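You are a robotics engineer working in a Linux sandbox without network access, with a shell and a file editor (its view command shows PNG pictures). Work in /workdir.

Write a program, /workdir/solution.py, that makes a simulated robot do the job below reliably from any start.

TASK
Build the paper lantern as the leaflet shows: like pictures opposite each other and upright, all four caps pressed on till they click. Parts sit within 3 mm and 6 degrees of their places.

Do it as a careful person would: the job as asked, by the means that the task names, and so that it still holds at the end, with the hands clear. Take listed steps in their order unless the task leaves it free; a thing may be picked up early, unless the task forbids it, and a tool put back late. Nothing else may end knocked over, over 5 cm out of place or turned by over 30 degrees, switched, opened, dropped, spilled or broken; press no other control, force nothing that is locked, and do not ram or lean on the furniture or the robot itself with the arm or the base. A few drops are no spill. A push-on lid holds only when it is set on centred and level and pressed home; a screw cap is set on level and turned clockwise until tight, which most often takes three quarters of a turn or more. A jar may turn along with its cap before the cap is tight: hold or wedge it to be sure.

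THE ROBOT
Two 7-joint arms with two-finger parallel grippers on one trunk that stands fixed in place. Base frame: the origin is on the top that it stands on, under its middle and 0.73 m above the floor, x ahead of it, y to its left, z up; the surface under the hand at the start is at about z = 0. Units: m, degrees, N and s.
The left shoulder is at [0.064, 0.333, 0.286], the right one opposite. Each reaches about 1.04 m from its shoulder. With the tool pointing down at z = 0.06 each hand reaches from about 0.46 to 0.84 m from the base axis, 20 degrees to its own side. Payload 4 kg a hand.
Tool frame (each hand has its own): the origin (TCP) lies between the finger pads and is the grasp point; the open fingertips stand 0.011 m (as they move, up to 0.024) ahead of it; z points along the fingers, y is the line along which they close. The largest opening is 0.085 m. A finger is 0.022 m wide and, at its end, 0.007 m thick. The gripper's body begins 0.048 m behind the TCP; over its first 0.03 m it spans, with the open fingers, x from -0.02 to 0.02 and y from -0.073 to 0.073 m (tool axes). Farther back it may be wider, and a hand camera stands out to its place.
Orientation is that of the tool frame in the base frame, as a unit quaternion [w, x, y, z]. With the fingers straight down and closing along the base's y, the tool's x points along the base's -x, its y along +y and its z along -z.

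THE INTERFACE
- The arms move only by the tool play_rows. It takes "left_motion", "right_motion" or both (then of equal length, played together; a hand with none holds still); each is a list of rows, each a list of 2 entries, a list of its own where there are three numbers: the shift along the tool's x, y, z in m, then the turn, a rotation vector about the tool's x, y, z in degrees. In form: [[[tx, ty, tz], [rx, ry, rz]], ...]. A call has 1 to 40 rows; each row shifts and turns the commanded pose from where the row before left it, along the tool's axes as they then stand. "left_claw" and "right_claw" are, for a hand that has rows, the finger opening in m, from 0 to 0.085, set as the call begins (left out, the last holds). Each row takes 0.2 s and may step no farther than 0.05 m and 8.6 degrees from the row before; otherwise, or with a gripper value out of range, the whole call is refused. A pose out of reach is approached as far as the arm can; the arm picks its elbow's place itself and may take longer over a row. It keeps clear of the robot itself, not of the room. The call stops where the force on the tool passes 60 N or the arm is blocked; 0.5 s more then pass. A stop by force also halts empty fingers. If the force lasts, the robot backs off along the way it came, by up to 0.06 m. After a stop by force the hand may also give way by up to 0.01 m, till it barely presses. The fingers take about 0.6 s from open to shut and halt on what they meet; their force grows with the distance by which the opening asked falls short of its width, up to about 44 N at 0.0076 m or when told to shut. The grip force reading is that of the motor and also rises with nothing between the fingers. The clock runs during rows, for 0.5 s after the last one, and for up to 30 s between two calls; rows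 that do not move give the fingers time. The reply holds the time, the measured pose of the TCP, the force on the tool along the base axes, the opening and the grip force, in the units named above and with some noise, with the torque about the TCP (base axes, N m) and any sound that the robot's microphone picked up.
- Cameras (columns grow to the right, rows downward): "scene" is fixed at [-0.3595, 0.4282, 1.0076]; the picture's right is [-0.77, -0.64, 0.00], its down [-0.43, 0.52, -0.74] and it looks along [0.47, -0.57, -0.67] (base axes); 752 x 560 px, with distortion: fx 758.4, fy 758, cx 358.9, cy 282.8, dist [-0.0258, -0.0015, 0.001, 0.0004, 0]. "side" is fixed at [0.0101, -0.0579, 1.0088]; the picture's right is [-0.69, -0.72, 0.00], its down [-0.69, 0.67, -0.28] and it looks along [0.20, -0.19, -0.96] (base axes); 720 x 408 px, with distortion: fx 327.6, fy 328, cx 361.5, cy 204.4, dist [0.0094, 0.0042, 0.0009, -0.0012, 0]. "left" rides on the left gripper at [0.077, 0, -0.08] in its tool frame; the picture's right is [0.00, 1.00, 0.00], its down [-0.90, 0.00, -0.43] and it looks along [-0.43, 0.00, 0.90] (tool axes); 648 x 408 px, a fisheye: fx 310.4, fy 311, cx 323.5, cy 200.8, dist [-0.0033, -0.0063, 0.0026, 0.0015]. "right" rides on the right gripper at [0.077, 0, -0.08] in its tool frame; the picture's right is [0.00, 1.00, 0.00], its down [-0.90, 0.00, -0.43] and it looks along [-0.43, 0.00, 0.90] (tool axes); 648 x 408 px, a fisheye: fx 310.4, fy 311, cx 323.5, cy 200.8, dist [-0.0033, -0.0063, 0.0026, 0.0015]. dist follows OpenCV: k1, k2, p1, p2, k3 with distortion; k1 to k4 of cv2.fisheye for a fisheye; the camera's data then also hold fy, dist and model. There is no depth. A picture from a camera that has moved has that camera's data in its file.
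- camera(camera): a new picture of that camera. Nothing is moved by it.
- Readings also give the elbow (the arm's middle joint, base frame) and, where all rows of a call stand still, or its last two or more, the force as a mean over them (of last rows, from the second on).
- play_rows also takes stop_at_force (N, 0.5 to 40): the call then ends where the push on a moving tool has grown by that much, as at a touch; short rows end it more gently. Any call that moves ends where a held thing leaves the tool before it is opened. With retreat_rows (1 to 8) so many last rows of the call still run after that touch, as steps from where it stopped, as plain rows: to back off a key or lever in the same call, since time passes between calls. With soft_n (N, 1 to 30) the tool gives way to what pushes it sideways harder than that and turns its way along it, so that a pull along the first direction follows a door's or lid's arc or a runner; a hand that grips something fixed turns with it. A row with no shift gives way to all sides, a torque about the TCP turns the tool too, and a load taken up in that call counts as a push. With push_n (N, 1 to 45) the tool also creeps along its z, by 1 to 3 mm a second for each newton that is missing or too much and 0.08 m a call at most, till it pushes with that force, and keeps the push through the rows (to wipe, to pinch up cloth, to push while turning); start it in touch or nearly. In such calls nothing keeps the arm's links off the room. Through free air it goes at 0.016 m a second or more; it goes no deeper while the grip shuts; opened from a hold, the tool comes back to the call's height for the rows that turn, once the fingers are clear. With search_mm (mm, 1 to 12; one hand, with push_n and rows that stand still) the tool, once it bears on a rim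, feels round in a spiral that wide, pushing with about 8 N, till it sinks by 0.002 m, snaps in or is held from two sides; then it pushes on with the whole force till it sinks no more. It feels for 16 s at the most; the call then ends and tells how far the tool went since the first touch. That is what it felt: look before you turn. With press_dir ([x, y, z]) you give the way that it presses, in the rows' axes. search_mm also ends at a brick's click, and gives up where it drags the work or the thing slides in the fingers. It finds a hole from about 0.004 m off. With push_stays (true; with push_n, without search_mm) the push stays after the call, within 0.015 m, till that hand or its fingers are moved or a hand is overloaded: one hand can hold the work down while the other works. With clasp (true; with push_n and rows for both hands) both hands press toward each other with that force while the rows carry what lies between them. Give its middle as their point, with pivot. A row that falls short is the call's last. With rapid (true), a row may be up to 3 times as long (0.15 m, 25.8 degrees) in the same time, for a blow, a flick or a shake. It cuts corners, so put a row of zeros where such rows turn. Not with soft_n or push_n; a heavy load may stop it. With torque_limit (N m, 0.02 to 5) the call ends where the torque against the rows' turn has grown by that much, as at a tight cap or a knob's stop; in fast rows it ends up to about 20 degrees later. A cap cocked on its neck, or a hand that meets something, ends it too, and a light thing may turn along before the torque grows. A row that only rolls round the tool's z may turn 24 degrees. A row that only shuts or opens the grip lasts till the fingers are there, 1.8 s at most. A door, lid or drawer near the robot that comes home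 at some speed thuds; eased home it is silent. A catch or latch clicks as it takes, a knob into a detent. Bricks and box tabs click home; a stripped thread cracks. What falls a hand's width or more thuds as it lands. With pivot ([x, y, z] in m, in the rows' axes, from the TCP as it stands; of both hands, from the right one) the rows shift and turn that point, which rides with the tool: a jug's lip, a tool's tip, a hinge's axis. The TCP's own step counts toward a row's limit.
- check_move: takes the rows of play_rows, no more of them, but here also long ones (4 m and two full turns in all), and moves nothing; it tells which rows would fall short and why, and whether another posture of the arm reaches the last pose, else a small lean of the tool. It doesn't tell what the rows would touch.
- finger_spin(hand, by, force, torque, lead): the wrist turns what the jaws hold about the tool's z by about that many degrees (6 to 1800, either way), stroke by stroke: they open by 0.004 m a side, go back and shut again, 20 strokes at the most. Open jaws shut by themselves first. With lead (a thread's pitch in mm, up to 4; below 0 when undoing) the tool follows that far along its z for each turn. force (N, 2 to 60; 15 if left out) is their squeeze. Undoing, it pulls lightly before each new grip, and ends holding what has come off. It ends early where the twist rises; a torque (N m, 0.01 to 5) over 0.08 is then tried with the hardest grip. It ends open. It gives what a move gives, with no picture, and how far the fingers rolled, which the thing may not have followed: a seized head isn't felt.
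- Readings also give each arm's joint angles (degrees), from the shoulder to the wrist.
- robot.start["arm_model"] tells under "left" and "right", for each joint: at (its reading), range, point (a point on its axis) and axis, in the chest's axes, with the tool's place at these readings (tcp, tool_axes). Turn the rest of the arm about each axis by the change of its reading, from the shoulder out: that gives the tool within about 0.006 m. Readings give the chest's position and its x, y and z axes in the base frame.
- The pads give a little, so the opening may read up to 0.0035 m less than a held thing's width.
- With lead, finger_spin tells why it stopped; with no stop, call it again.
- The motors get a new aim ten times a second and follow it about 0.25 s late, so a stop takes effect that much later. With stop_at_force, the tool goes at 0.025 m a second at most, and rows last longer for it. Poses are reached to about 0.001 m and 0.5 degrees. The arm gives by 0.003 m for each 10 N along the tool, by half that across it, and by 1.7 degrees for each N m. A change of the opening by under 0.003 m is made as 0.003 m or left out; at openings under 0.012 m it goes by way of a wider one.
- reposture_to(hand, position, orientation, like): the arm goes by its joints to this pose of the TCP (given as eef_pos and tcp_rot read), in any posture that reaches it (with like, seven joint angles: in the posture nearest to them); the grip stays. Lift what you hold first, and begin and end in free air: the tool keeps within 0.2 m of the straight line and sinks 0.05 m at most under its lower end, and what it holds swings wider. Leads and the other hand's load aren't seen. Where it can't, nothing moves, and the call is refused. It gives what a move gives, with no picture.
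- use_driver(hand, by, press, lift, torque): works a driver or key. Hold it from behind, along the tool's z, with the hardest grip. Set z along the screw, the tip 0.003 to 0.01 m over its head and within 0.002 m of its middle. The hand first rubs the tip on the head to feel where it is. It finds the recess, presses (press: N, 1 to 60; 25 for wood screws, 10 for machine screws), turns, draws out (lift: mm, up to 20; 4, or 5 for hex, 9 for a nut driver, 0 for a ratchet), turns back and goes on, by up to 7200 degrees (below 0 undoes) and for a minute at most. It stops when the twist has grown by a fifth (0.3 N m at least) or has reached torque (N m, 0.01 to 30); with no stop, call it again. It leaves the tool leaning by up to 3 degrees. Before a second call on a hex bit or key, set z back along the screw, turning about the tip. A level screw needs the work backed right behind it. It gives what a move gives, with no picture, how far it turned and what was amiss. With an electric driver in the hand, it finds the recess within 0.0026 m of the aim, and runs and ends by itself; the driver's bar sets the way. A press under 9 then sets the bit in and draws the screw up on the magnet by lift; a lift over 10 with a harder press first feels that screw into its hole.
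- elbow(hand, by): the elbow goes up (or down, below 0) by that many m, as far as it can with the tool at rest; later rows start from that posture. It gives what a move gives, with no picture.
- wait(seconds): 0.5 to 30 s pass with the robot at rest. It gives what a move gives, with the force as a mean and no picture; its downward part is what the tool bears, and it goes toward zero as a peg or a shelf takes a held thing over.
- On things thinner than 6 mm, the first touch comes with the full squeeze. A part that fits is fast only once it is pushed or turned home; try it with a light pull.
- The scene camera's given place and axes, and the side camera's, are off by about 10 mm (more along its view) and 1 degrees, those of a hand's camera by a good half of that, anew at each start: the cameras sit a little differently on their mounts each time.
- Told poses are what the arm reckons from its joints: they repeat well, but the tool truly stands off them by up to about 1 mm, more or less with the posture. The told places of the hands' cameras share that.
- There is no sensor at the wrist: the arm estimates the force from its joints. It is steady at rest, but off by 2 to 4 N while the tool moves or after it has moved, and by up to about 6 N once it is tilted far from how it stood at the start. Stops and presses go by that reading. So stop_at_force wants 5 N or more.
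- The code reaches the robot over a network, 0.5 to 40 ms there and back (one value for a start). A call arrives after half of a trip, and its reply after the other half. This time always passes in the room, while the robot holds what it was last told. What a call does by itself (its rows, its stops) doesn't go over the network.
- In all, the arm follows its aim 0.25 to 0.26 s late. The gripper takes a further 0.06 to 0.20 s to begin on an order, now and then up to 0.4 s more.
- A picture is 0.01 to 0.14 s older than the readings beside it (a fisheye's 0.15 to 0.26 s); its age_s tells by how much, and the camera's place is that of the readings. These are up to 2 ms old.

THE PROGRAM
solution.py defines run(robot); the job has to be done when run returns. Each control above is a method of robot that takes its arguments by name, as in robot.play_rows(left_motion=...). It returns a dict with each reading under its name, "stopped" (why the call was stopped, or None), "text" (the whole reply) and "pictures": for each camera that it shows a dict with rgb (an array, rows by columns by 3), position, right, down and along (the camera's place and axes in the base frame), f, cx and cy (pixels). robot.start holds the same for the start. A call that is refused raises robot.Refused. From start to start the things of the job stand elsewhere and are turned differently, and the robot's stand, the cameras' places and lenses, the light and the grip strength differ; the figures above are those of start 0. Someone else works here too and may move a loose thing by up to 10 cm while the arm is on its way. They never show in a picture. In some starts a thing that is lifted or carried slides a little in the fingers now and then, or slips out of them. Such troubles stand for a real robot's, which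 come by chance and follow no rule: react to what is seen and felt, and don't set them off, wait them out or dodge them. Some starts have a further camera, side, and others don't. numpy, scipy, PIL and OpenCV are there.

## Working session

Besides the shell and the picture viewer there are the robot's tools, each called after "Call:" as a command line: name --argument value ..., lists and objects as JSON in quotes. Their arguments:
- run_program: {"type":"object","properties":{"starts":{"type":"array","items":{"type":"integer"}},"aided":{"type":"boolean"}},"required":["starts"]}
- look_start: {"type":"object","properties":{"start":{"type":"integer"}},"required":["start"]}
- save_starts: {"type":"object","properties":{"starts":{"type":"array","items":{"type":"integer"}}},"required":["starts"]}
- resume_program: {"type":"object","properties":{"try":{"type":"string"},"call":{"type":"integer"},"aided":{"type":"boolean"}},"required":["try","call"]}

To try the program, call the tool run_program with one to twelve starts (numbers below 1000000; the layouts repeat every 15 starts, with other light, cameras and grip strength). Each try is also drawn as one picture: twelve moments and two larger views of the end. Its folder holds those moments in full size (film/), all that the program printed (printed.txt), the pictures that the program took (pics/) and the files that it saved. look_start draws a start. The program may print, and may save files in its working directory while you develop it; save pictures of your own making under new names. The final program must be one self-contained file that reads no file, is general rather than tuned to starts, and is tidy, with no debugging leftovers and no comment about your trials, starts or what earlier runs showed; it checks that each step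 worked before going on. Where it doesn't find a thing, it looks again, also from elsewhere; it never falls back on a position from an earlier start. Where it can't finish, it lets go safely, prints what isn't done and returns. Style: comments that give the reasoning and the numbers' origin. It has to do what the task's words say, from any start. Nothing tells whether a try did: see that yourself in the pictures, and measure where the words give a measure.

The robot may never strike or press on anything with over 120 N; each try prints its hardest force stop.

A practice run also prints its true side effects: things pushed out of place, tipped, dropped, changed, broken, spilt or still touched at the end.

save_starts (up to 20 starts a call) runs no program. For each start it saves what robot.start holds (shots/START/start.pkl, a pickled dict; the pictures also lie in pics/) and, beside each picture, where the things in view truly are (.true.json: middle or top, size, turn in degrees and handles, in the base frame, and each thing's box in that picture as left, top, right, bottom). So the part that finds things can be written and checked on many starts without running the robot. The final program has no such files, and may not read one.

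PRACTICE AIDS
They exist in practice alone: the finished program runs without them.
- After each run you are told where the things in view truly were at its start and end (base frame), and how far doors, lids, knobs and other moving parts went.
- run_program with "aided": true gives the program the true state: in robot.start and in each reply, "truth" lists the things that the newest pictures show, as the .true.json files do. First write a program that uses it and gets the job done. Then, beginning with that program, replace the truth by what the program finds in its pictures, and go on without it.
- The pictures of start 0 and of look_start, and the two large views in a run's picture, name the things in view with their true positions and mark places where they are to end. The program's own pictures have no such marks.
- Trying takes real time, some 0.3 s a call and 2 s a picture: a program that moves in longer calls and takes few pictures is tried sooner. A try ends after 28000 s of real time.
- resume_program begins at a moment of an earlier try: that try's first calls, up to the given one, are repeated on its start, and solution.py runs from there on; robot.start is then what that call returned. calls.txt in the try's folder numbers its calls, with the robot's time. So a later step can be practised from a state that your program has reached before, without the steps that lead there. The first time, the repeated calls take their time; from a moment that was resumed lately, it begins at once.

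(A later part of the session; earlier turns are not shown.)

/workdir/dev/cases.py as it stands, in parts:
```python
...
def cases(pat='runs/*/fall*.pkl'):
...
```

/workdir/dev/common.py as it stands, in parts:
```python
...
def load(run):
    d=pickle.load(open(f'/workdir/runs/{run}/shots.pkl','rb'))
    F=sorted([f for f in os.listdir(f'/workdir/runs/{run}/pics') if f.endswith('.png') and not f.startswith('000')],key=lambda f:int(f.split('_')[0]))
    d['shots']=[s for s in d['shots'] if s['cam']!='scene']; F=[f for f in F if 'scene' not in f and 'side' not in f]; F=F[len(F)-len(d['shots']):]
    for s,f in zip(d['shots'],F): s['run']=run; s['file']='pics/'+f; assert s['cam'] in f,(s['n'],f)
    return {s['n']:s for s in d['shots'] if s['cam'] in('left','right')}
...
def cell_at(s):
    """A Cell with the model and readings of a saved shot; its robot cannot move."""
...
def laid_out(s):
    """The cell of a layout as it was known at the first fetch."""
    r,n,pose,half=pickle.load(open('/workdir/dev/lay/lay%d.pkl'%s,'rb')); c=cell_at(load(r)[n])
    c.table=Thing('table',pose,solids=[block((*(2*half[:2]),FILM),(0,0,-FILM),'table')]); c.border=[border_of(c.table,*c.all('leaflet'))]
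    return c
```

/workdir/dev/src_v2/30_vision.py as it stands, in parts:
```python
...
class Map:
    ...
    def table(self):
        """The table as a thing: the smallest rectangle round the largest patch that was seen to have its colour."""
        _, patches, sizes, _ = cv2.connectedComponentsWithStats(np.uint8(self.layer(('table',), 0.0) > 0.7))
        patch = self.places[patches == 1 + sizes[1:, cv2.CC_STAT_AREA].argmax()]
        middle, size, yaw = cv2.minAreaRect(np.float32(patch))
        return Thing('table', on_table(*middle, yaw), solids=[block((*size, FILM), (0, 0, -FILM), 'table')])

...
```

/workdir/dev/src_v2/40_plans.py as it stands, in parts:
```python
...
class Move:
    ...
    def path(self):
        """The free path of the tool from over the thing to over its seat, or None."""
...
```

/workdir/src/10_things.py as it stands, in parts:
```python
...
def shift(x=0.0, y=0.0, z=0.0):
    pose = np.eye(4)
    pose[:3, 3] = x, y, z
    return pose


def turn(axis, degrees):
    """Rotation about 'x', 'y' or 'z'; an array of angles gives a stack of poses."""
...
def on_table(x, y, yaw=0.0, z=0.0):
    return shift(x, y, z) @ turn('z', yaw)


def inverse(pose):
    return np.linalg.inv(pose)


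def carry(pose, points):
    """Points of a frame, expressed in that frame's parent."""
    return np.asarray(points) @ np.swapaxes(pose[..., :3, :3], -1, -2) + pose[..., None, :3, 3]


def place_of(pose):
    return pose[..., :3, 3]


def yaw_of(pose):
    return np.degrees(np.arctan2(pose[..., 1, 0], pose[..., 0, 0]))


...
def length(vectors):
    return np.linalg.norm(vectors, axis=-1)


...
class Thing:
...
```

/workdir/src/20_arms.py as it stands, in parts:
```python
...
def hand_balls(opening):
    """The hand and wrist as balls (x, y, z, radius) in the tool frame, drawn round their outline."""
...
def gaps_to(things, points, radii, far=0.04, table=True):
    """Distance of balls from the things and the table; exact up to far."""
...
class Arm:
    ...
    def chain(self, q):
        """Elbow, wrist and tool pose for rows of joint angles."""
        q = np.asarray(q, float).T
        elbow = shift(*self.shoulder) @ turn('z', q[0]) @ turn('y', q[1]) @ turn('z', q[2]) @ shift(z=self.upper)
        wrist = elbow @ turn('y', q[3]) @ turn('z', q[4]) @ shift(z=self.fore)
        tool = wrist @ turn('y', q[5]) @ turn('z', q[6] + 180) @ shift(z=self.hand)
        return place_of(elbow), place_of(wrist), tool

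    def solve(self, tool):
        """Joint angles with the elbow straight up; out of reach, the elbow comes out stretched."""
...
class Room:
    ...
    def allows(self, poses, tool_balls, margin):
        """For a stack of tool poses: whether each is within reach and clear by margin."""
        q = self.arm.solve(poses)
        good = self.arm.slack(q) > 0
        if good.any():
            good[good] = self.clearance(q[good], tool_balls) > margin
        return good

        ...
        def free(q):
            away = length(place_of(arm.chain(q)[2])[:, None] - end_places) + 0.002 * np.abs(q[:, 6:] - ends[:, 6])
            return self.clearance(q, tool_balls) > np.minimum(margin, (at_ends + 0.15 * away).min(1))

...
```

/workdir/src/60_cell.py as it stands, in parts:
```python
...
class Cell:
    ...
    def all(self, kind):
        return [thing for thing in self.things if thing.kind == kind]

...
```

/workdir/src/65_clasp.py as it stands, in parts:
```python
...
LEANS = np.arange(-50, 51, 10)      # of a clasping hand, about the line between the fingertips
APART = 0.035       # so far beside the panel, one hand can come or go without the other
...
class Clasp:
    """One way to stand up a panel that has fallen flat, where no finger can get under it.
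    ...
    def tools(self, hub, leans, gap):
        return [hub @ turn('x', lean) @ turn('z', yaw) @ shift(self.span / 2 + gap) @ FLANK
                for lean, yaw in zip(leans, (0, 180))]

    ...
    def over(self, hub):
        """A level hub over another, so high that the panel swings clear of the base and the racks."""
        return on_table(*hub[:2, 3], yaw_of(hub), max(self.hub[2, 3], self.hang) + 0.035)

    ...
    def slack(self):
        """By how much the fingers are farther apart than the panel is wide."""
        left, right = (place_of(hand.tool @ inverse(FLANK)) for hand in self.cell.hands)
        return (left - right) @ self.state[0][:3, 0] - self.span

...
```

```bash
cd /workdir; cat src/70_job.py
```

```text
# --------------------------------------------------------------------------------------- building

# The leaflet's steps: the kind of part, its picture, and which of the base's seats for that kind it takes.
STEPS = [('candle', None, [0]), ('post', None, [0, 1, 2, 3]), ('panel', 'toadstool', [0, 2]), ('panel', 'fir', [1, 3]),
         ('crown', None, [0]), ('cap', None, [0, 1, 2, 3])]
# How a part may be off between the pads, which leave it free in their own plane only.
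IN_HAND = (0.0007, 0.0003, 0.001, 0.3, 1.2, 0)
TURNED = (0.001, 0.0003, 0.0005, 0.3, 4, 0)         # its height is known by touch
SLID = (0.004, 0.0003, 0.006, 0.3, 6, 0)
# Where a part is tried in turn, along the tool's x and y. The second try is set on the rim on purpose: that
# tells how far the part has slid. The camera judges x less well, as it looks at the part from that side.
RETRIES = [(0, 0), (0, 0.007), (0, 0), (0.0015, 0), (-0.0015, 0), (0, 0.0012), (0, -0.0012), (0.003, 0), (-0.003, 0)]
PATIENCE = 30       # mishaps after which the job is given up


class Builder:
    def __init__(self, cell):
        self.cell, self.base = cell, cell.base
        self.clicked = []           # caps that were heard to click
        self.silent = []            # caps, once for each press that gave no click
        self.move = None            # the move under way
        self.aim = None             # the tool pose that it is making for
        self.refused_by = []        # hosts that the part in hand would not go into
        self.misses = 0             # how often in a row a part seemed to be out of its place
        self.missed = []            # parts in the lantern, once for each time that they were gone for in vain

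    def build(self):
        for _ in range(PATIENCE):
            try:
                self.recover()
                while self.undone():
                    self.advance()
                return self.check_lantern()
            except Trouble as trouble:
                print('Going on after this:', trouble)
                self.note(trouble)
        raise Stuck('too many things went wrong')

    def undone(self):
        """The steps that are not done, each as a name, its loose parts and its free seats."""
        taken, steps = [thing.seat for thing in self.cell.things], []
        for kind, picture, numbers in STEPS:
            seats = [self.base.seats[kind][number] for number in numbers]
            parts = [part for part in self.cell.all(kind) if part.picture == picture]
            placed = [part for part in parts if part.seat in seats]
            if kind == 'cap' and (unpressed := [cap for cap in placed if not cap.built_in]):
                steps.append(('press the caps', unpressed, []))
            if len(placed) < len(seats):
                steps.append((' '.join(filter(None, ('put in', str(len(seats) - len(placed)), picture, kind))),
                              [part for part in parts if part not in placed],
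                              [seat for seat in seats if seat not in taken]))
        return steps

    def advance(self):
        _, parts, seats = self.undone()[0]
        if not parts:
            raise Stuck('a part is missing')
        if not seats:
            return self.press(parts[0])
        for part in self.cell.family(self.base)[1:]:
            part.built_in |= part.kind != 'cap' and part.seat in self.base.seats[part.kind]
        move = self.move = self.choose(parts, seats)
        if move.hand.held is None:
            self.fetch(move)
        self.deliver(move)
        self.move = None
        self.check_part(move)

    # ------------------------------------------------------------------------------ choosing

    def choose(self, parts, seats):
        """The next move. A part that has strayed or sits askew comes first, as it may be in the way of the rest."""
        cell = self.cell
        held = [[hand.held] for hand in cell.hands if hand.held is not None]
        first = [part for part in parts if part.host is self.base or part.strayed]
        for some in held or [[part] for part in first] + [[part for part in parts if part not in first]]:
            if some and some[0].host is self.base and self.missed.count(some[0]) > 2:
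                self.leave(some[0], seats)
            if some and (move := self.plan(some, seats, some[0] in parts)):
                return move
        part = (held or [first or parts])[0][0]
        if self.refused_by or any(hand.barred for hand in cell.hands):
            for failures in (self.refused_by, *(hand.barred for hand in cell.hands)):
                failures.clear()
            raise Trouble(f'every way with the {part.kind} has failed once')
        if part.host is self.base:
            self.leave(part, seats)
        if not part.strayed:
            part.strayed = True
            raise Trouble(f'none of the usual grips serves for the {part.kind}')
        for clasp in clasps(cell, part) if part.kind == 'panel' and not held else ():
            if self.leads_on(clasp, seats, 1) or self.leads_on(clasp, seats, 2):
                clasp.stand_up()
                raise Trouble('the panel had to be stood up')
        if part.host is None and not held and self.shove(part):
            cell.lose(part)
            raise Trouble(f'the {part.kind} lay awkwardly and had to be pushed aside')
        raise Stuck(f'neither arm can bring the {part.kind} to its place')

    def leave(self, part, seats):
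        """Gives up on a part that seems askew in the lantern; the last check tells whether it really is."""
        part.seat = min(seats, key=lambda seat: length(place_of(seat.pose) - part.place))
        raise Trouble(f'the {part.kind} cannot be gripped again and stays as it is')

    def plan(self, parts, seats, wanted):
        """A move straight into the lantern if there is one, else to where the part can be gripped anew."""
        move = best_move(self.cell.hands, parts, seats) if wanted and self.base not in self.refused_by else None
        for further in (1, 2) if wanted else (0,):
            move = move or next(filter(None, (self.way_down(part, seats, further) for part in parts)), None)
        return move

    def way_down(self, part, seats=(), further=0, upright=False):
        """The best move that sets a part down outside the lantern, or None.

        If further is given, so many more moves at most have to bring it on to one of the seats. A
        post that lies awkwardly needs two: it is laid where it can be stood up in its rack.
        """
        spare = [seat for seat in self.cell.spare_seats(part) if seat.host not in self.refused_by
                 and (seat.pose[2, 2] > 0.9 or not upright)]
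        moves = filter(None, (next(moves, None) for moves in offers_for(self.cell.hands, part, spare)))
        moves = sorted(moves, key=lambda move: move.cost + 90 * (move.goal[2, 2] < 0.9)
                       + 150 * length(place_of(move.goal) - part.place))
        return next((move for move in moves
                     if (not further or self.leads_on(move, seats, further)) and move.path() is not None), None)

    def leads_on(self, move, seats, further):
        """Whether a part could go on to one of the seats from where a move leaves it."""
        cell, things, there = self.cell, self.cell.things, Thing(move.thing.kind, move.landing, move.seat)
        cell.things, there.strayed = [there if thing is move.thing else thing for thing in things], move.thing.strayed
        onward = (self.way_down(there, seats, further - 1, upright=True) if further > 1
                  else best_move(cell.hands, [there], seats))
        cell.things = things
        return onward is not None

    # ----------------------------------------------------------------------------- one part

    def shove(self, part):
        """Pushes a part to where the hands have more room, and tells whether there was a way to do so."""
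        for push, hand in itertools.product(pushes_for(self.cell.hands, part, self.cell.table), self.cell.hands):
            for over, behind, *_, end, risen in ways_to_push(hand, part, push)[:4]:
                try:
                    hand.go(over, 0)
                except OutOfReach:
                    continue
                if hand.can_follow([behind, end, risen]):
                    self.cell.doubted = part.place
                    if not hand.feel(behind, 8):
                        hand.feel(end, 10)
                    hand.straight(shift(z=0.05) @ hand.tool, 0.015)
                    return True
        return False

    def fetch(self, move):
        cell, hand, thing, handling = self.cell, move.hand, move.thing, HANDLING[move.thing.kind]
        self.aim = thing.pose @ move.grip
        hand.go(self.aim @ shift(z=-handling.standoff), opening_for(thing))
        views, group = [hand.steady_look()], cell.family(thing.host or thing)
        score = best_fit(views, group, cell.things, [(group[0].pose, STEADY, 5), (group[0].pose, FLAT, 12)])
        if thing.host:
            ways = [(thing.pose, PLAY.get(thing.kind, SNUG), 5)]
            score = min(score, best_fit(views, [thing], cell.things, ways, thing.pose) + 0.15)
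        # A poor picture must not outweigh a second look for ever.
        if score < 0.5 / (1 + 0.5 * self.misses) and filling(views, group, cell.things)[1] > SPECK:
            self.misses += 1
            if thing.strayed and thing.host is None:        # it may lie in another attitude than was thought
                cell.lose(thing)
            raise Trouble(f'the {thing.kind} is not where it was')
        self.misses, self.aim = 0, thing.pose @ move.grip
        pick, rise = self.aim, lift_height(thing)
        if not hand.can_follow([pick, shift(z=rise) @ pick]):
            raise OutOfReach(f'the {hand.side} arm cannot take the {thing.kind} that way')
        path = move.path()
        if path is None or not hand.can_follow([pick, *thinned(np.vstack(path)), move.goal @ move.grip]):
            self.aim = move.goal @ move.grip
            raise OutOfReach(f'the {hand.side} arm cannot bring the {thing.kind} to its place that way')
        hand.settle(pick @ shift(z=-handling.standoff + 0.015))
        if hand.feel(pick, 8):
            hand.barred.append(pick)
            raise Trouble(f'the fingers met something on their way to the {thing.kind}')
        hand.settle(pick)
        hand.grasp(thing, move.grip)
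        hand.straight(shift(z=rise) @ hand.tool, 0.015)
        self.look_at_held(hand)

    def look_at_held(self, hand, host=None, touched=False):
        """Corrects how the held part sits in the fingers and, in the same picture, where its host stands.

        The camera sees the plane of the pads edge-on, so a slide and a turn look much alike. They
        are told apart only once the part has touched down, and given a free rein only then, or
        when the picture does not fit at all.
        """
        cell, thing, views = self.cell, hand.held, [hand.steady_look()]
        pads = hand.tool @ shift(z=0.011)
        frame = pads @ turn('y', np.degrees(np.arctan2(pads[2, 0], pads[2, 2])))
        turns = pads @ turn('y', (-5, 5, -12, 12, -25, 25, -45, 45)) @ inverse(pads)
        if touched:
            ways = [(slide @ thing.pose, TURNED, 12) for slide in (np.eye(4), *turns[:4])]
        else:
            ways = [(thing.pose, IN_HAND, 6)]
            ways += [(slide @ thing.pose, SLID, 12) for slide in (*turns[2:], shift(z=-0.005), shift(z=-0.014))]
        best_fit(views, [thing], cell.things, ways[:1] if thing.kind == 'cap' else ways, frame,
                 *((0.05, 0.9) if touched else (0.25, 0.5)))
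        hand.grip = inverse(thing.pose) @ hand.tool
        if host is not None:
            ways = [(host.pose, (0.001, 0.001, 0, 0, 0, 0.5), 6), (host.pose, FLAT, 12)]
            group = cell.family(host)
            if filling(views, group, cell.things)[1] > SPECK and best_fit(
                    views, group, cell.things, ways, bonus=0.25) < 0.35 / (1 + self.misses):
                self.misses += 1
                raise Trouble(f'the {host.kind} is not where it was')

    def deliver(self, move):
        hand, thing, handling = move.hand, move.thing, HANDLING[move.thing.kind]
        self.aim, clicks = move.goal @ hand.grip, self.cell.clicks
        self.check_hold(move)
        hand.go(shift(z=move.seat.entry + handling.hover) @ self.aim)
        self.check_hold(move)
        self.put_in(move)
        hand.held, thing.pose, thing.seat = None, move.landing, move.seat
        self.refused_by, self.misses = [], 0
        hand.set_fingers(handling.width + 0.014)
        hand.straight(hand.tool @ shift(z=-handling.standoff), 0.02)
        if thing.kind == 'cap' and thing.host is self.base and self.cell.clicks > clicks:
            self.clicked.append(thing)

    def check_hold(self, move):
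        """Fingers that have closed further hold a cap by its dome, where it tilts: it has to be gripped anew."""
        if move.thing.kind == 'cap' and move.seat.host and move.hand.reading('opening') < move.hand.gripped - 0.0008:
            self.refused_by.append(move.seat.host)
            raise Trouble('the cap has slid in the fingers')

    def put_in(self, move):
        """Lowers the held part into its seat until it touches. One that stops early is lifted and tried again.

        A cap is let go just above the bead of its pin, and pressed afterwards. A panel that catches by
        one corner turns in the fingers from about 6 N on and would prise the posts apart, so it creeps in.
        """
        hand, thing, seat, handling = move.hand, move.thing, move.seat, HANDLING[move.thing.kind]
        end = 0.003 if thing.kind == 'cap' and seat.host is self.base else (move.landing - move.goal)[2, 3] - 0.004
        for attempt, offset in enumerate(RETRIES):
            if attempt != 1:
                self.look_at_held(hand, seat.host, attempt > 1)
            home = shift(*hand.tool[:2, :2] @ offset) @ move.goal @ hand.grip
            hand.settle(shift(z=seat.entry + handling.hover) @ home)
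            stopped = handling.sag > 0.01 and hand.feel(shift(z=seat.entry + 0.011) @ home, 8)
            if not stopped:
                hand.settle(shift(z=seat.entry + 0.011) @ home)
                stopped = thing.kind == 'panel' and hand.creep(shift(z=seat.entry - 0.007) @ home, 3 + 0.5 * attempt)
            if not stopped:
                hand.feel(shift(z=end) @ home, handling.push)
            height = thing.place[2] - move.goal[2, 3]
            if seat.host is None or height < min(0.7 * seat.entry, handling.hover):
                return
            if height > seat.entry - 0.005:         # it stands on the rim, which tells how far it has slid
                end -= max(0, height - seat.entry) * (end < 0)
                thing.pose = shift(z=seat.entry - height) @ thing.pose
                hand.grip, height = inverse(thing.pose) @ hand.tool, seat.entry
            hand.straight(shift(z=seat.entry + handling.hover - height) @ hand.tool, 0.015)
        self.refused_by.append(seat.host)
        raise Trouble(f'the {thing.kind} does not go into the {seat.host.kind}')

    def press(self, cap):
        """Presses a cap home with the shut fingertips: in a grip it would ride up between the pads.

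        A cap clicks at 14 to 21 N and sinks by 1.3 mm as it does. The arm gives about 0.6 mm for each newton.
        """
        cell, top = self.cell, cap.place + (0, 0, CAP_HEIGHT)
        hands = sorted(cell.hands, key=lambda hand: length(place_of(hand.tool) - top))
        hand = next((hand for hand in hands if hand.aim_at(top, fingertips(0) + 0.025, 0)), None)
        if hand is None:
            raise Stuck('neither arm can press a cap')
        tool = hand.tool
        edge = np.clip(-0.05 * tool[2, :2], -0.007, 0.007)      # a leaning hand presses with its lower edge
        tool[:3, 3] = top - tool[:3, :3] @ (*edge, fingertips(0))
        hand.play([STILL] * 3, 0)
        hand.settle(shift(z=0.016) @ tool)
        clicks, sunk = cell.clicks, 0
        hand.feel(shift(z=0.005) @ tool, 8)
        hand.play([STILL] * 3)
        at_rest = hand.reading('contact_force')[2]
        while sunk < 0.04 and hand.tool[2, 3] > tool[2, 3] - 0.006:
            aim = tool.copy()
            aim[2, 3], sunk = hand.tool[2, 3] - 0.003, sunk + 0.003
            hand.play(rows_through([hand.tool, aim]) + [STILL] * 2)
            if cell.clicks > clicks and cap not in self.clicked:
                self.clicked.append(cap)
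            if hand.reading('contact_force')[2] - at_rest > (24 if cap in self.clicked else 38):
                break
        bare = hand.tool[2, 3] < tool[2, 3] - 0.006
        hand.straight(shift(z=sunk + 0.03) @ hand.tool, 0.015)
        self.silent += [cap] * (cap not in self.clicked)
        cap.built_in = cap in self.clicked or self.silent.count(cap) > 2
        if not cap.built_in:
            cell.doubted = cap.place
            if bare:
                cell.lose(cap)
            raise Trouble('the fingers met no cap' if bare else 'a cap did not click')

    # ------------------------------------------------------------------------------- checks

    def check_part(self, move):
        """Looks at a part that was let go, from above and from its outer side."""
        cell, thing, views = self.cell, move.thing, [move.hand.steady_look()]
        cell.doubted = thing.place
        if thing.kind == 'cap' and thing.host is None:      # let go from over the table, it may roll or tip
            cell.lose(thing)
            return cell.review(thing.place)
        if thing.host is self.base:
            x, y, _ = thing.middle - self.base.place
            outward = np.degrees(np.arctan2(y, x)) if np.hypot(x, y) > 0.02 else 180
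            views += filter(None, [move.hand.view_of(thing.middle, 0.15, 45, outward)])
        checked = [thing.host] * (thing.host is not None) + [thing] * (thing not in self.clicked)
        if not all(cell.verify(views, each) for each in checked):
            raise Trouble(f'the {thing.kind} is not where it was put')
        if move.seat.host is self.base and thing.seat is not move.seat:
            raise Trouble(f'the {thing.kind} does not sit right')
        cell.doubted = None

    def check_lantern(self):
        """Looks at the finished lantern from two corners, and gives what is amiss."""
        cell = self.cell
        views = cell.look_round(self.base.place + (0, 0, 0.1), 0.17, yaw_of(self.base.pose) + np.array([45, 225]), 55)
        amiss = ['a cap was not heard to click' for cap in cell.all('cap') if cap not in self.clicked]
        for part in cell.family(self.base):
            filled, pixels = filling(views, [part], cell.things)
            if pixels > SPECK and filled < 0.4 and part.kind != 'candle':     # the candle stands in the shade
                amiss.append(f'a {part.kind} does not show in its place')
            if part.host is self.base and not stands_in(part, part.seat):
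                amiss.append(f'a {part.kind} sits askew')
            picture, upright = picture_on(views, part, cell.things) if part.kind == 'panel' else (None, 0)
            if picture not in (None, part.picture) or upright < -6:
                amiss.append(f'the place of an upright {part.picture} shows something else')
        return amiss

    # ------------------------------------------------------------------------------ mishaps

    def note(self, trouble):
        """Learns from a move that failed: a pose is not tried again, or its place is looked at."""
        if self.move is not None and isinstance(trouble, OutOfReach):
            self.move.hand.barred.append(self.aim)
        elif self.move is not None:
            self.cell.doubted = self.move.thing.middle
            self.missed += [self.move.thing] * (self.move.thing.host is self.base)

    def recover(self):
        """Takes the hand out of the work the way that it came in, and brings the model up to date."""
        cell, move, self.move = self.cell, self.move, None
        if move is not None:
            hand, handling = move.hand, HANDLING[move.thing.kind]
            if hand.held is None:
                hand.set_fingers(max(hand.reading('opening'), handling.width + 0.014))
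            ways_out = [hand.tool @ shift(z=-0.06)] * (hand.held is None) + [shift(z=0.03) @ hand.tool]
            free = hand.room().allows(np.array(ways_out), hand.tool_balls(), 0)
            if free.any():
                hand.straight(ways_out[free.argmax()], 0.015)
        if cell.doubted is not None or cell.lost:
            cell.review(cell.lost[0][0].place if cell.doubted is None else cell.doubted)

    def put_away(self):
        """Sets down what is still in a hand: in a spare place, or else wherever it touches first."""
        for hand in self.cell.hands:
            try:
                self.refused_by = []
                if hand.held is not None and (move := self.way_down(hand.held)):
                    self.deliver(move)
            except Trouble as trouble:
                print('While setting a part down:', trouble)
            if hand.held is not None:
                hand.held = None
                hand.feel(shift(z=-hand.tool[2, 3]) @ hand.tool, 8)
                hand.set_fingers(hand.reading('opening') + 0.014)
                hand.straight(hand.tool @ shift(z=-0.06))


def run(robot):
    cell, builder = Cell(robot), None
    try:
        cell.survey()
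        cell.inspect('post')
        cell.inspect('panel')
        builder = Builder(cell)
        amiss = builder.build()
        print('Not done: ' + ', '.join(amiss) if amiss else 'The lantern is built.')
    except (Trouble, Stuck) as reason:
        print('Cannot finish:', reason)
        print('Not done:', ', '.join(step[0] for step in builder.undone()) if builder else 'all steps')
    try:
        if builder:
            builder.put_away()
        for hand in cell.hands:
            hand.park()
    except Trouble as trouble:
        print('The hands could not be taken clear:', trouble)
```

```bash
cd /workdir; dev/build.sh; sed -n 1,95p src/20_arms.py; cat > /tmp/g.py <<'EOF'
import sys; sys.path.insert(0,'dev')
from cases import *
def real():
    for run in ('024_start3','026_start61','032_start2000','032_start2001'):
        S=load(run); ns=list(S); c=cell_at(S[ns[-1]]); l=laid_out(int(run.split('start')[1])%15); c.table,c.border=l.table,l.border
        for h in c.hands: h.held=None
        yield run,c,[p for p in c.all('panel') if p.strayed][0]
grid=np.array([LEANS]*2); balls=hand_balls(0)
for name,c,p in itertools.chain(real(),cases()):
    t0=time.time(); out=[]
    rooms=[h.room([p],planning=True) for h in c.hands]
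    for yaw,inset,flip in itertools.product((0,90,-90),(0.02,0.045),(0,180)):
        k=Clasp(c,p,yaw,inset,flip); hub=k.hub; high=k.over(hub)
        starts=k.free(grid,(shift(z=0.003)@hub,0.004),(shift(z=0.05)@hub,0.004),(high,0),(high,APART))
        if not starts.any(): continue
        H=np.array([on_table(x,y,yaw_of(hub)+a,k.hang) for x in np.arange(0.25,0.8,0.05) for y in np.arange(-0.35,0.36,0.05) for a in range(-90,91,30)])
        skin=carry(inverse(k.line),p.skin())
        H=H[gaps_to(rooms[0].things,carry(H,skin),0,table=False).min(1)>0.03]
        ins=(c.table.solids[0].half-np.abs(carry(inverse(c.table.pose),place_of(H))))[:,:2].min(1); H=H[ins>0.1]
        ok=[]
        for room,T,use in zip(rooms,k.tools(H[:,None],grid-k.tilt,0),(starts.any(1),starts.any(0))):
            o=np.zeros(T.shape[:2],bool); o[:,use]=room.allows(T[:,use],balls,0.005); ok.append(o)
        both=ok[0][:,:,None]&ok[1][:,None,:]&starts
        good=both.any((1,2))
        out.append('%d/%d/%d:%d(%s)'%(yaw,inset*1e3,flip,good.sum(),'%.2f'%length((place_of(H[good])-place_of(hub))[:,:2]).min() if good.any() else ''))
    print(name,p.middle,' '.join(out),'%.1fs'%(time.time()-t0),flush=True)
EOF
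OPENBLAS_NUM_THREADS=1 python /tmp/g.py
```

```text
# ------------------------------------------------------------------------------ arms and free room

def fingertips(opening):
    """How far the fingertips stand ahead of the TCP: they swing on links 57 mm long."""
    return np.sqrt(0.05715 ** 2 - (opening / 2 - 0.0049) ** 2) - 0.032


def hand_balls(opening):
    """The hand and wrist as balls (x, y, z, radius) in the tool frame, drawn round their outline."""
    tip, gap, balls = fingertips(opening), opening / 2, []
    for side in (-1, 1):
        balls += [(x, side * (gap + 0.004), tip - 0.004, 0.004) for x in (-0.008, 0, 0.008)]
        balls += [(x, side * (gap + 0.007), tip - back, 0.007)
                  for x in (-0.005, 0.005) for back in (0.013, 0.024, 0.035)]
        balls += [(x, side * (gap + out), tip - 0.05, 0.011) for x in (-0.007, 0.007) for out in (0.009, 0.022)]
        balls += [(0, side * (0.039 + 0.55 * gap), tip - 0.072, 0.016),
                  (0, side * (0.052 + 0.2 * gap), -0.075, 0.016)]
    balls += [(0, y, z, 0.021) for y in (-0.022, 0, 0.022) for z in (-0.069, -0.092)]       # palm
    balls += [(0, 0, z, 0.043) for z in (-0.128, -0.165, -0.2, -0.24, -0.28)]               # body and wrist
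    balls += [(0.083, 0, -0.1, 0.022), (0.055, 0, -0.118, 0.012)]                           # camera
    balls += [(-0.043, 0, -0.104, 0.025)]                                                   # box opposite
    balls += [(0.058, y, -0.157, 0.022) for y in (-0.03, 0, 0.03)]                          # wrist module
    return np.array(balls)


def gap_to_rod(points, start, end, radius):
    """Distance of points (..., n, 3) from a rod with round ends (..., 3)."""
    start, along = start[..., None, :], (end - start)[..., None, :]
    share = np.clip(((points - start) * along).sum(-1) / (along ** 2).sum(-1), 0, 1)
    return length(points - start - share[..., None] * along) - radius


def gaps_to(things, points, radii, far=0.04, table=True):
    """Distance of balls from the things and the table; exact up to far."""
    flat, radii = points.reshape(-1, 3), np.broadcast_to(radii, points.shape[:-1]).ravel()
    low = np.flatnonzero(flat[:, 2] - radii < 0.3 + far)
    gaps = flat[:, 2] - radii if table else np.full(len(flat), far)
    for thing in things:
        near = low[length(flat[low] - thing.place) < thing.radius + radii[low] + far]
        for solid in thing.solids if len(near) else ():
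            if not solid.mark:
                local = np.abs(carry(inverse(thing.pose @ solid.frame), flat[near]))
                if solid.round:
                    local[:, 0], local[:, 1] = np.hypot(local[:, 0], local[:, 1]), -1
                out = local - solid.half
                gap = length(np.maximum(out, 0)) + np.minimum(out.max(1), 0) - radii[near]
                gaps[near] = np.minimum(gaps[near], gap)
    return gaps.reshape(points.shape[:-1])


class Arm:
    """Shoulder, elbow and wrist of one arm. Angles count about +z and +y of the upright arm."""

    THICK = 0.055       # radius that takes in the links and their joint housings

    def __init__(self, model, chest):
        points, axes = np.array(model['point']) + chest, np.array(model['axis'])
        self.shoulder = np.array([points[0, 0], points[0, 1], points[1, 2]])
        self.foot = self.shoulder * (1, 1, 0)
        links = np.diff([self.foot, points[1], points[3], points[5], np.array(model['tcp']) + chest], axis=0)
        self.upper, self.fore, self.hand = length(links[1:])
        self.signs = np.ones(7)
        self.signs[::2] = np.sign((axes[::2] * links).sum(1))
        self.low, self.high = np.array(model['range']).T

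    def chain(self, q):
        """Elbow, wrist and tool pose for rows of joint angles."""
        q = np.asarray(q, float).T
        elbow = shift(*self.shoulder) @ turn('z', q[0]) @ turn('y', q[1]) @ turn('z', q[2]) @ shift(z=self.upper)
        wrist = elbow @ turn('y', q[3]) @ turn('z', q[4]) @ shift(z=self.fore)
        tool = wrist @ turn('y', q[5]) @ turn('z', q[6] + 180) @ shift(z=self.hand)
        return place_of(elbow), place_of(wrist), tool

    def solve(self, tool):
        """Joint angles with the elbow straight up; out of reach, the elbow comes out stretched."""
        x, y, z = np.moveaxis(place_of(tool) - self.hand * tool[..., :3, 2] - self.shoulder, -1, 0)
        span = x * x + y * y + z * z - self.upper ** 2 - self.fore ** 2
        bend = np.arccos(np.clip(span / (2 * self.upper * self.fore), -1, 1))
        lean = (np.arctan2(np.hypot(x, y), z)
                - np.arctan2(self.fore * np.sin(bend), self.upper + self.fore * np.cos(bend)))
        swing = np.arctan2(y, x)
        m = turn('y', -np.degrees(lean + bend)) @ turn('z', -np.degrees(swing)) @ tool @ turn('z', 180)
        return np.degrees(np.stack([swing, lean, 0 * lean, bend, np.arctan2(m[..., 1, 2], m[..., 0, 2]),
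                                    np.arccos(np.clip(m[..., 2, 2], -1, 1)),
                                    np.arctan2(m[..., 2, 1], -m[..., 2, 0])], -1))

    def slack(self, q):
        """Degrees left to the nearest limit, after a reserve for the arm's own choice of elbow.

        A stretched elbow or wrist counts as a limit too: rows do not get through there.
        """
        low = np.maximum(self.low + (10, 5, 0, 0, 0, 0, 12), (-180, -180, -180, 15, -100, 15, -180))
        high = np.minimum(self.high - (10, 5, 0, 3, 0, 3, 12), (180, 180, 180, 180, 100, 180, 180))
        return np.minimum(q - low, high - q).min(-1)

024_start3 [ 0.535 -0.155  0.003] 0/20/0:0() 90/20/180:0() 90/45/180:0() -90/45/0:0() 2.5s
026_start61 [ 0.272 -0.015  0.017] 0/20/0:0() 0/20/180:0() 0/45/0:0() 0/45/180:0() 2.5s
032_start2000 [0.214 0.23  0.02 ]  0.6s
032_start2001 [ 0.557 -0.098  0.003] 0/20/180:0() 0/45/180:0() 90/20/180:0() 90/45/180:0() -90/20/0:0() -90/45/0:0() 3.9s
start30010 [0.366 0.143 0.041] 0/20/0:0() 0/20/180:0() 0/45/0:1(0.20) 2.1s
start30011 [0.332 0.003 0.019] 0/20/0:0() 0/20/180:0() 0/45/0:0() 0/45/180:0() 90/20/180:0() 90/45/180:0() -90/45/0:0() 3.9s
start30012 [0.347 0.144 0.032] 0/20/0:0() 0/20/180:4(0.15) 0/45/0:0() 0/45/180:2(0.17) -90/20/0:0() -90/20/180:0() -90/45/180:0() 3.9s
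start30013 [ 0.038 -0.628  0.009]  0.4s
start30020 [0.249 0.209 0.073]  0.6s
start30021 [ 0.15  -0.014  0.004] 0/20/0:3(0.19) 0/20/180:1(0.06) 0/45/0:4(0.14) 0/45/180:0() 2.3s
start30022 [0.24  0.214 0.031]  0.6s
start30030 [ 0.617 -0.153  0.003] 0/20/180:0() 0/45/180:0() 90/20/0:2(0.61) 90/45/0:1(0.60) -90/20/180:0() -90/45/180:0() 3.4s
start30031 [ 0.552 -0.126  0.007] 90/20/0:0() 90/20/180:0() 90/45/0:0() 90/45/180:0() -90/20/0:0() -90/20/180:0() -90/45/0:0() -90/45/180:0() 4.1s
start30040 [-0.022 -0.203  0.019]  0.6s
start30041 [0.314 0.15  0.003] 0/20/0:1(0.17) 0/20/180:0() 0/45/0:0() 0/45/180:0() 90/20/0:0() 90/20/180:0() 90/45/0:0() 90/45/180:0() -90/20/0:0() -90/20/180:0() -90/45/0:0() -90/45/180:1(0.16) 4.8s
start30060 [ 0.335 -0.228  0.004] 0/20/180:0() 0/45/180:0() 1.4s
start30061 [0.51  0.004 0.019] -90/20/180:0() 1.4s
start30070 [0.145 0.21  0.052]  0.8s
start30071 [0.334 0.132 0.003] 0/20/180:0() 0/45/180:0() 1.5s
start30072 [0.088 0.185 0.003] 0/20/0:0() 0/45/0:0() 1.0s
start30073 [ 0.241 -0.191  0.027] 0/20/0:0() 0/45/0:0() 90/20/0:0() 90/20/180:0() 90/45/0:0() 90/45/180:0() -90/20/0:0() -90/20/180:0() -90/45/0:0() -90/45/180:0() 4.4s
start30074 [0.138 0.176 0.009] 0/45/180:0() 0.6s
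```

```bash
cd /workdir; cat > /tmp/h.py <<'EOF'
import sys; sys.path.insert(0,'dev')
from cases import *
c=laid_out(0)
for h in c.hands: print(h.arm.low,h.arm.high,h.arm.upper,h.arm.fore,h.arm.hand)
p=Thing('panel',shift(0.5,0,0.003)@turn('x',90)); k=Clasp(c,p,0,0.02,0)
for x in (0.35,0.5,0.65):
  for yaw in (90,):
    hub=on_table(x,0,yaw,0.11)
    print('x',x,'yaw',yaw)
    L=np.arange(-90,91,15)
    T=k.tools(hub,np.array([L,L]),0)
    for l,a,b,t in zip(L,c.hands[0].arm.solve(T[0]),c.hands[1].arm.solve(T[1]),T[0]): print(l,t[:3,2].round(1),a.round(),round(c.hands[0].arm.slack(a)),b.round(),round(c.hands[1].arm.slack(b)))
EOF
OPENBLAS_NUM_THREADS=1 python /tmp/h.py; grep -n "def room" -A12 src/50_hands.py
```

```text
[-175. -126. -175.    2. -175. -117. -175.] [175. 126. 175. 145. 175. 117. 175.] 0.42080936301370486 0.31441878124565015 0.3095005492725336
[-175. -126. -175.    2. -175. -117. -175.] [175. 126. 175. 145. 175. 117. 175.] 0.42085282463112916 0.314380438322743 0.3095026494232319
x 0.35 yaw 90
-90 [ 1. -0. -0.] [-99.  75.   0. 131.  82.  86.  65.] 11 [ 99.  75.   0. 131. -82.  86. -65.] 11
-75 [ 1.  -0.  -0.3] [-97.  60.   0. 138.  88.  74.  72.] 4 [ 97.  60.   0. 138. -88.  74. -72.] 4
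-60 [ 0.9 -0.  -0.5] [-89.  44.   0. 141.  93.  60.  85.] 1 [ 89.  44.   0. 141. -93.  60. -85.] 1
-45 [ 0.7 -0.  -0.7] [-78.  29.   0. 138.  89.  44. 107.] 4 [  78.   29.    0.  138.  -89.   44. -107.] 4
-30 [ 0.5 -0.  -0.9] [-65.  21.   0. 132.  66.  30. 145.] 10 [  65.   21.    0.  132.  -66.   30. -145.] 10
-15 [ 0.3 -0.  -1. ] [ -53.   20.    0.  122.   24.   30. -163.] 0 [ 53.  20.   0. 122. -24.  30. 163.] 0
0 [ 0.  0. -1.] [ -43.   25.    0.  111.    0.   44. -133.] 29 [ 43.  25.   0. 111.   0.  44. 133.] 29
15 [-0.3  0.  -1. ] [ -35.   33.    0.   99.  -10.   61. -120.] 43 [ 35.  33.   0.  99.  10.  61. 120.] 43
30 [-0.5  0.  -0.9] [ -30.   43.    0.   87.  -15.   78. -114.] 36 [ 30.  43.   0.  87.  15.  78. 114.] 36
45 [-0.7  0.  -0.7] [ -27.   54.    0.   74.  -19.   94. -111.] 20 [ 27.  54.   0.  74.  19.  94. 111.] 20
60 [-0.9  0.  -0.5] [ -25.   65.    0.   61.  -23.  110. -111.] 4 [ 25.  65.   0.  61.  23. 110. 111.] 4
75 [-1.   0.  -0.3] [ -24.   77.    0.   48.  -28.  125. -113.] -11 [ 24.  77.   0.  48.  28. 125. 113.] -11
90 [-1.  0. -0.] [ -23.   89.    0.   36.  -36.  138. -119.] -24 [ 23.  89.   0.  36.  36. 138. 119.] -24
x 0.5 yaw 90
-90 [ 1. -0. -0.] [-68.  74.   0. 128. 111.  98.  70.] -11 [  68.   74.    0.  128. -111.   98.  -70.] -11
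-75 [ 1.  -0.  -0.3] [-66.  59.   0. 134. 117.  80.  78.] -17 [  66.   59.    0.  134. -117.   80.  -78.] -17
-60 [ 0.9 -0.  -0.5] [-60.  44.   0. 133. 118.  59.  93.] -18 [  60.   44.    0.  133. -118.   59.  -93.] -18
-45 [ 0.7 -0.  -0.7] [-52.  33.   0. 127. 106.  36. 118.] -6 [  52.   33.    0.  127. -106.   36. -118.] -6
-30 [ 0.5 -0.  -0.9] [-44.  29.   0. 116.  60.  24. 172.] -9 [  44.   29.    0.  116.  -60.   24. -172.] -9
-15 [ 0.3 -0.  -1. ] [ -37.   31.    0.  103.   16.   35. -139.] 20 [ 37.  31.   0. 103. -16.  35. 139.] 20
0 [ 0.  0. -1.] [ -31.   37.    0.   87.    0.   55. -121.] 40 [ 31.  37.   0.  87.   0.  55. 121.] 40
15 [-0.3  0.  -1. ] [ -27.   47.    0.   69.   -7.   77. -115.] 37 [ 27.  47.   0.  69.   7.  77. 115.] 37
30 [-0.5  0.  -0.9] [ -24.   60.    0.   49.  -12.   99. -113.] 15 [ 24.  60.   0.  49.  12.  99. 113.] 15
45 [-0.7  0.  -0.7] [ -22.   78.    0.   16.  -19.  127. -117.] -13 [ 22.  78.   0.  16.  19. 127. 117.] -13
60 [-0.9  0.  -0.5] [ -20.   91.    0.    0.  -30.  144. -126.] -30 [ 20.  91.   0.   0.  30. 144. 126.] -30
75 [-1.   0.  -0.3] [ -19.   96.    0.    0.  -42.  151. -133.] -37 [ 19.  96.   0.   0.  42. 151. 133.] -37
90 [-1.  0. -0.] [ -19.  102.    0.    0.  -59.  158. -147.] -44 [ 19. 102.   0.   0.  59. 158. 147.] -44
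x 0.65 yaw 90
-90 [ 1. -0. -0.] [-46.  71.   0. 114. 134.  93.  87.] -34 [  46.   71.    0.  114. -134.   93.  -87.] -34
-75 [ 1.  -0.  -0.3] [-45.  58.   0. 118. 134.  72.  93.] -34 [  45.   58.    0.  118. -134.   72.  -93.] -34
-60 [ 0.9 -0.  -0.5] [-41.  47.   0. 115. 129.  47. 106.] -29 [  41.   47.    0.  115. -129.   47. -106.] -29
-45 [ 0.7 -0.  -0.7] [-37.  40.   0. 106. 101.  26. 140.] -1 [  37.   40.    0.  106. -101.   26. -140.] -1
-30 [ 0.5 -0.  -0.9] [ -32.   40.    0.   93.   37.   26. -153.] 10 [ 32.  40.   0.  93. -37.  26. 153.] 10
-15 [ 0.3 -0.  -1. ] [ -28.   45.    0.   75.    9.   48. -123.] 33 [ 28.  45.   0.  75.  -9.  48. 123.] 33
0 [ 0.  0. -1.] [ -24.   55.    0.   51.    0.   74. -114.] 36 [ 24.  55.   0.  51.   0.  74. 114.] 36
15 [-0.3  0.  -1. ] [ -22.   79.    0.    0.   -6.  115. -113.] -15 [ 22.  79.   0.   0.   6. 115. 113.] -15
30 [-0.5  0.  -0.9] [ -19.   82.    0.    0.  -12.  126. -114.] -15 [ 19.  82.   0.   0.  12. 126. 114.] -15
45 [-0.7  0.  -0.7] [ -18.   86.    0.    0.  -18.  136. -116.] -22 [ 18.  86.   0.   0.  18. 136. 116.] -22
60 [-0.9  0.  -0.5] [ -17.   91.    0.    0.  -26.  145. -121.] -31 [ 17.  91.   0.   0.  26. 145. 121.] -31
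75 [-1.   0.  -0.3] [ -16.   95.    0.    0.  -38.  154. -130.] -40 [ 16.  95.   0.   0.  38. 154. 130.] -40
90 [-1.  0. -0.] [ -16.  100.    0.    0.  -58.  161. -147.] -47 [ 16. 100.   0.   0.  58. 161. 147.] -47
63:    def room(self, without=(), planning=False):
64-        """This arm's surroundings; for planning ahead, the other arm counts as parked."""
65-        things = [thing for thing in self.cell.things if thing is not self.held and thing not in without]
66-        other = self.other.parked if planning else self.other.joints
67-        return Room(self.arm, [*things, *self.cell.fences.values(), *self.cell.border], self.other.arm, other)
68-
69-    def tool_balls(self, opening=None):
70-        """The hand with what it holds, its fingers both as they stand and at another opening."""
71-        balls = [hand_balls(gap) for gap in (self.reading('opening'), opening) if gap is not None]
72-        return np.vstack(balls + ([] if self.held is None else [held_balls(self.held, self.grip)]))
73-
74-    def balls(self):
75-        """The whole arm as it stands."""
```

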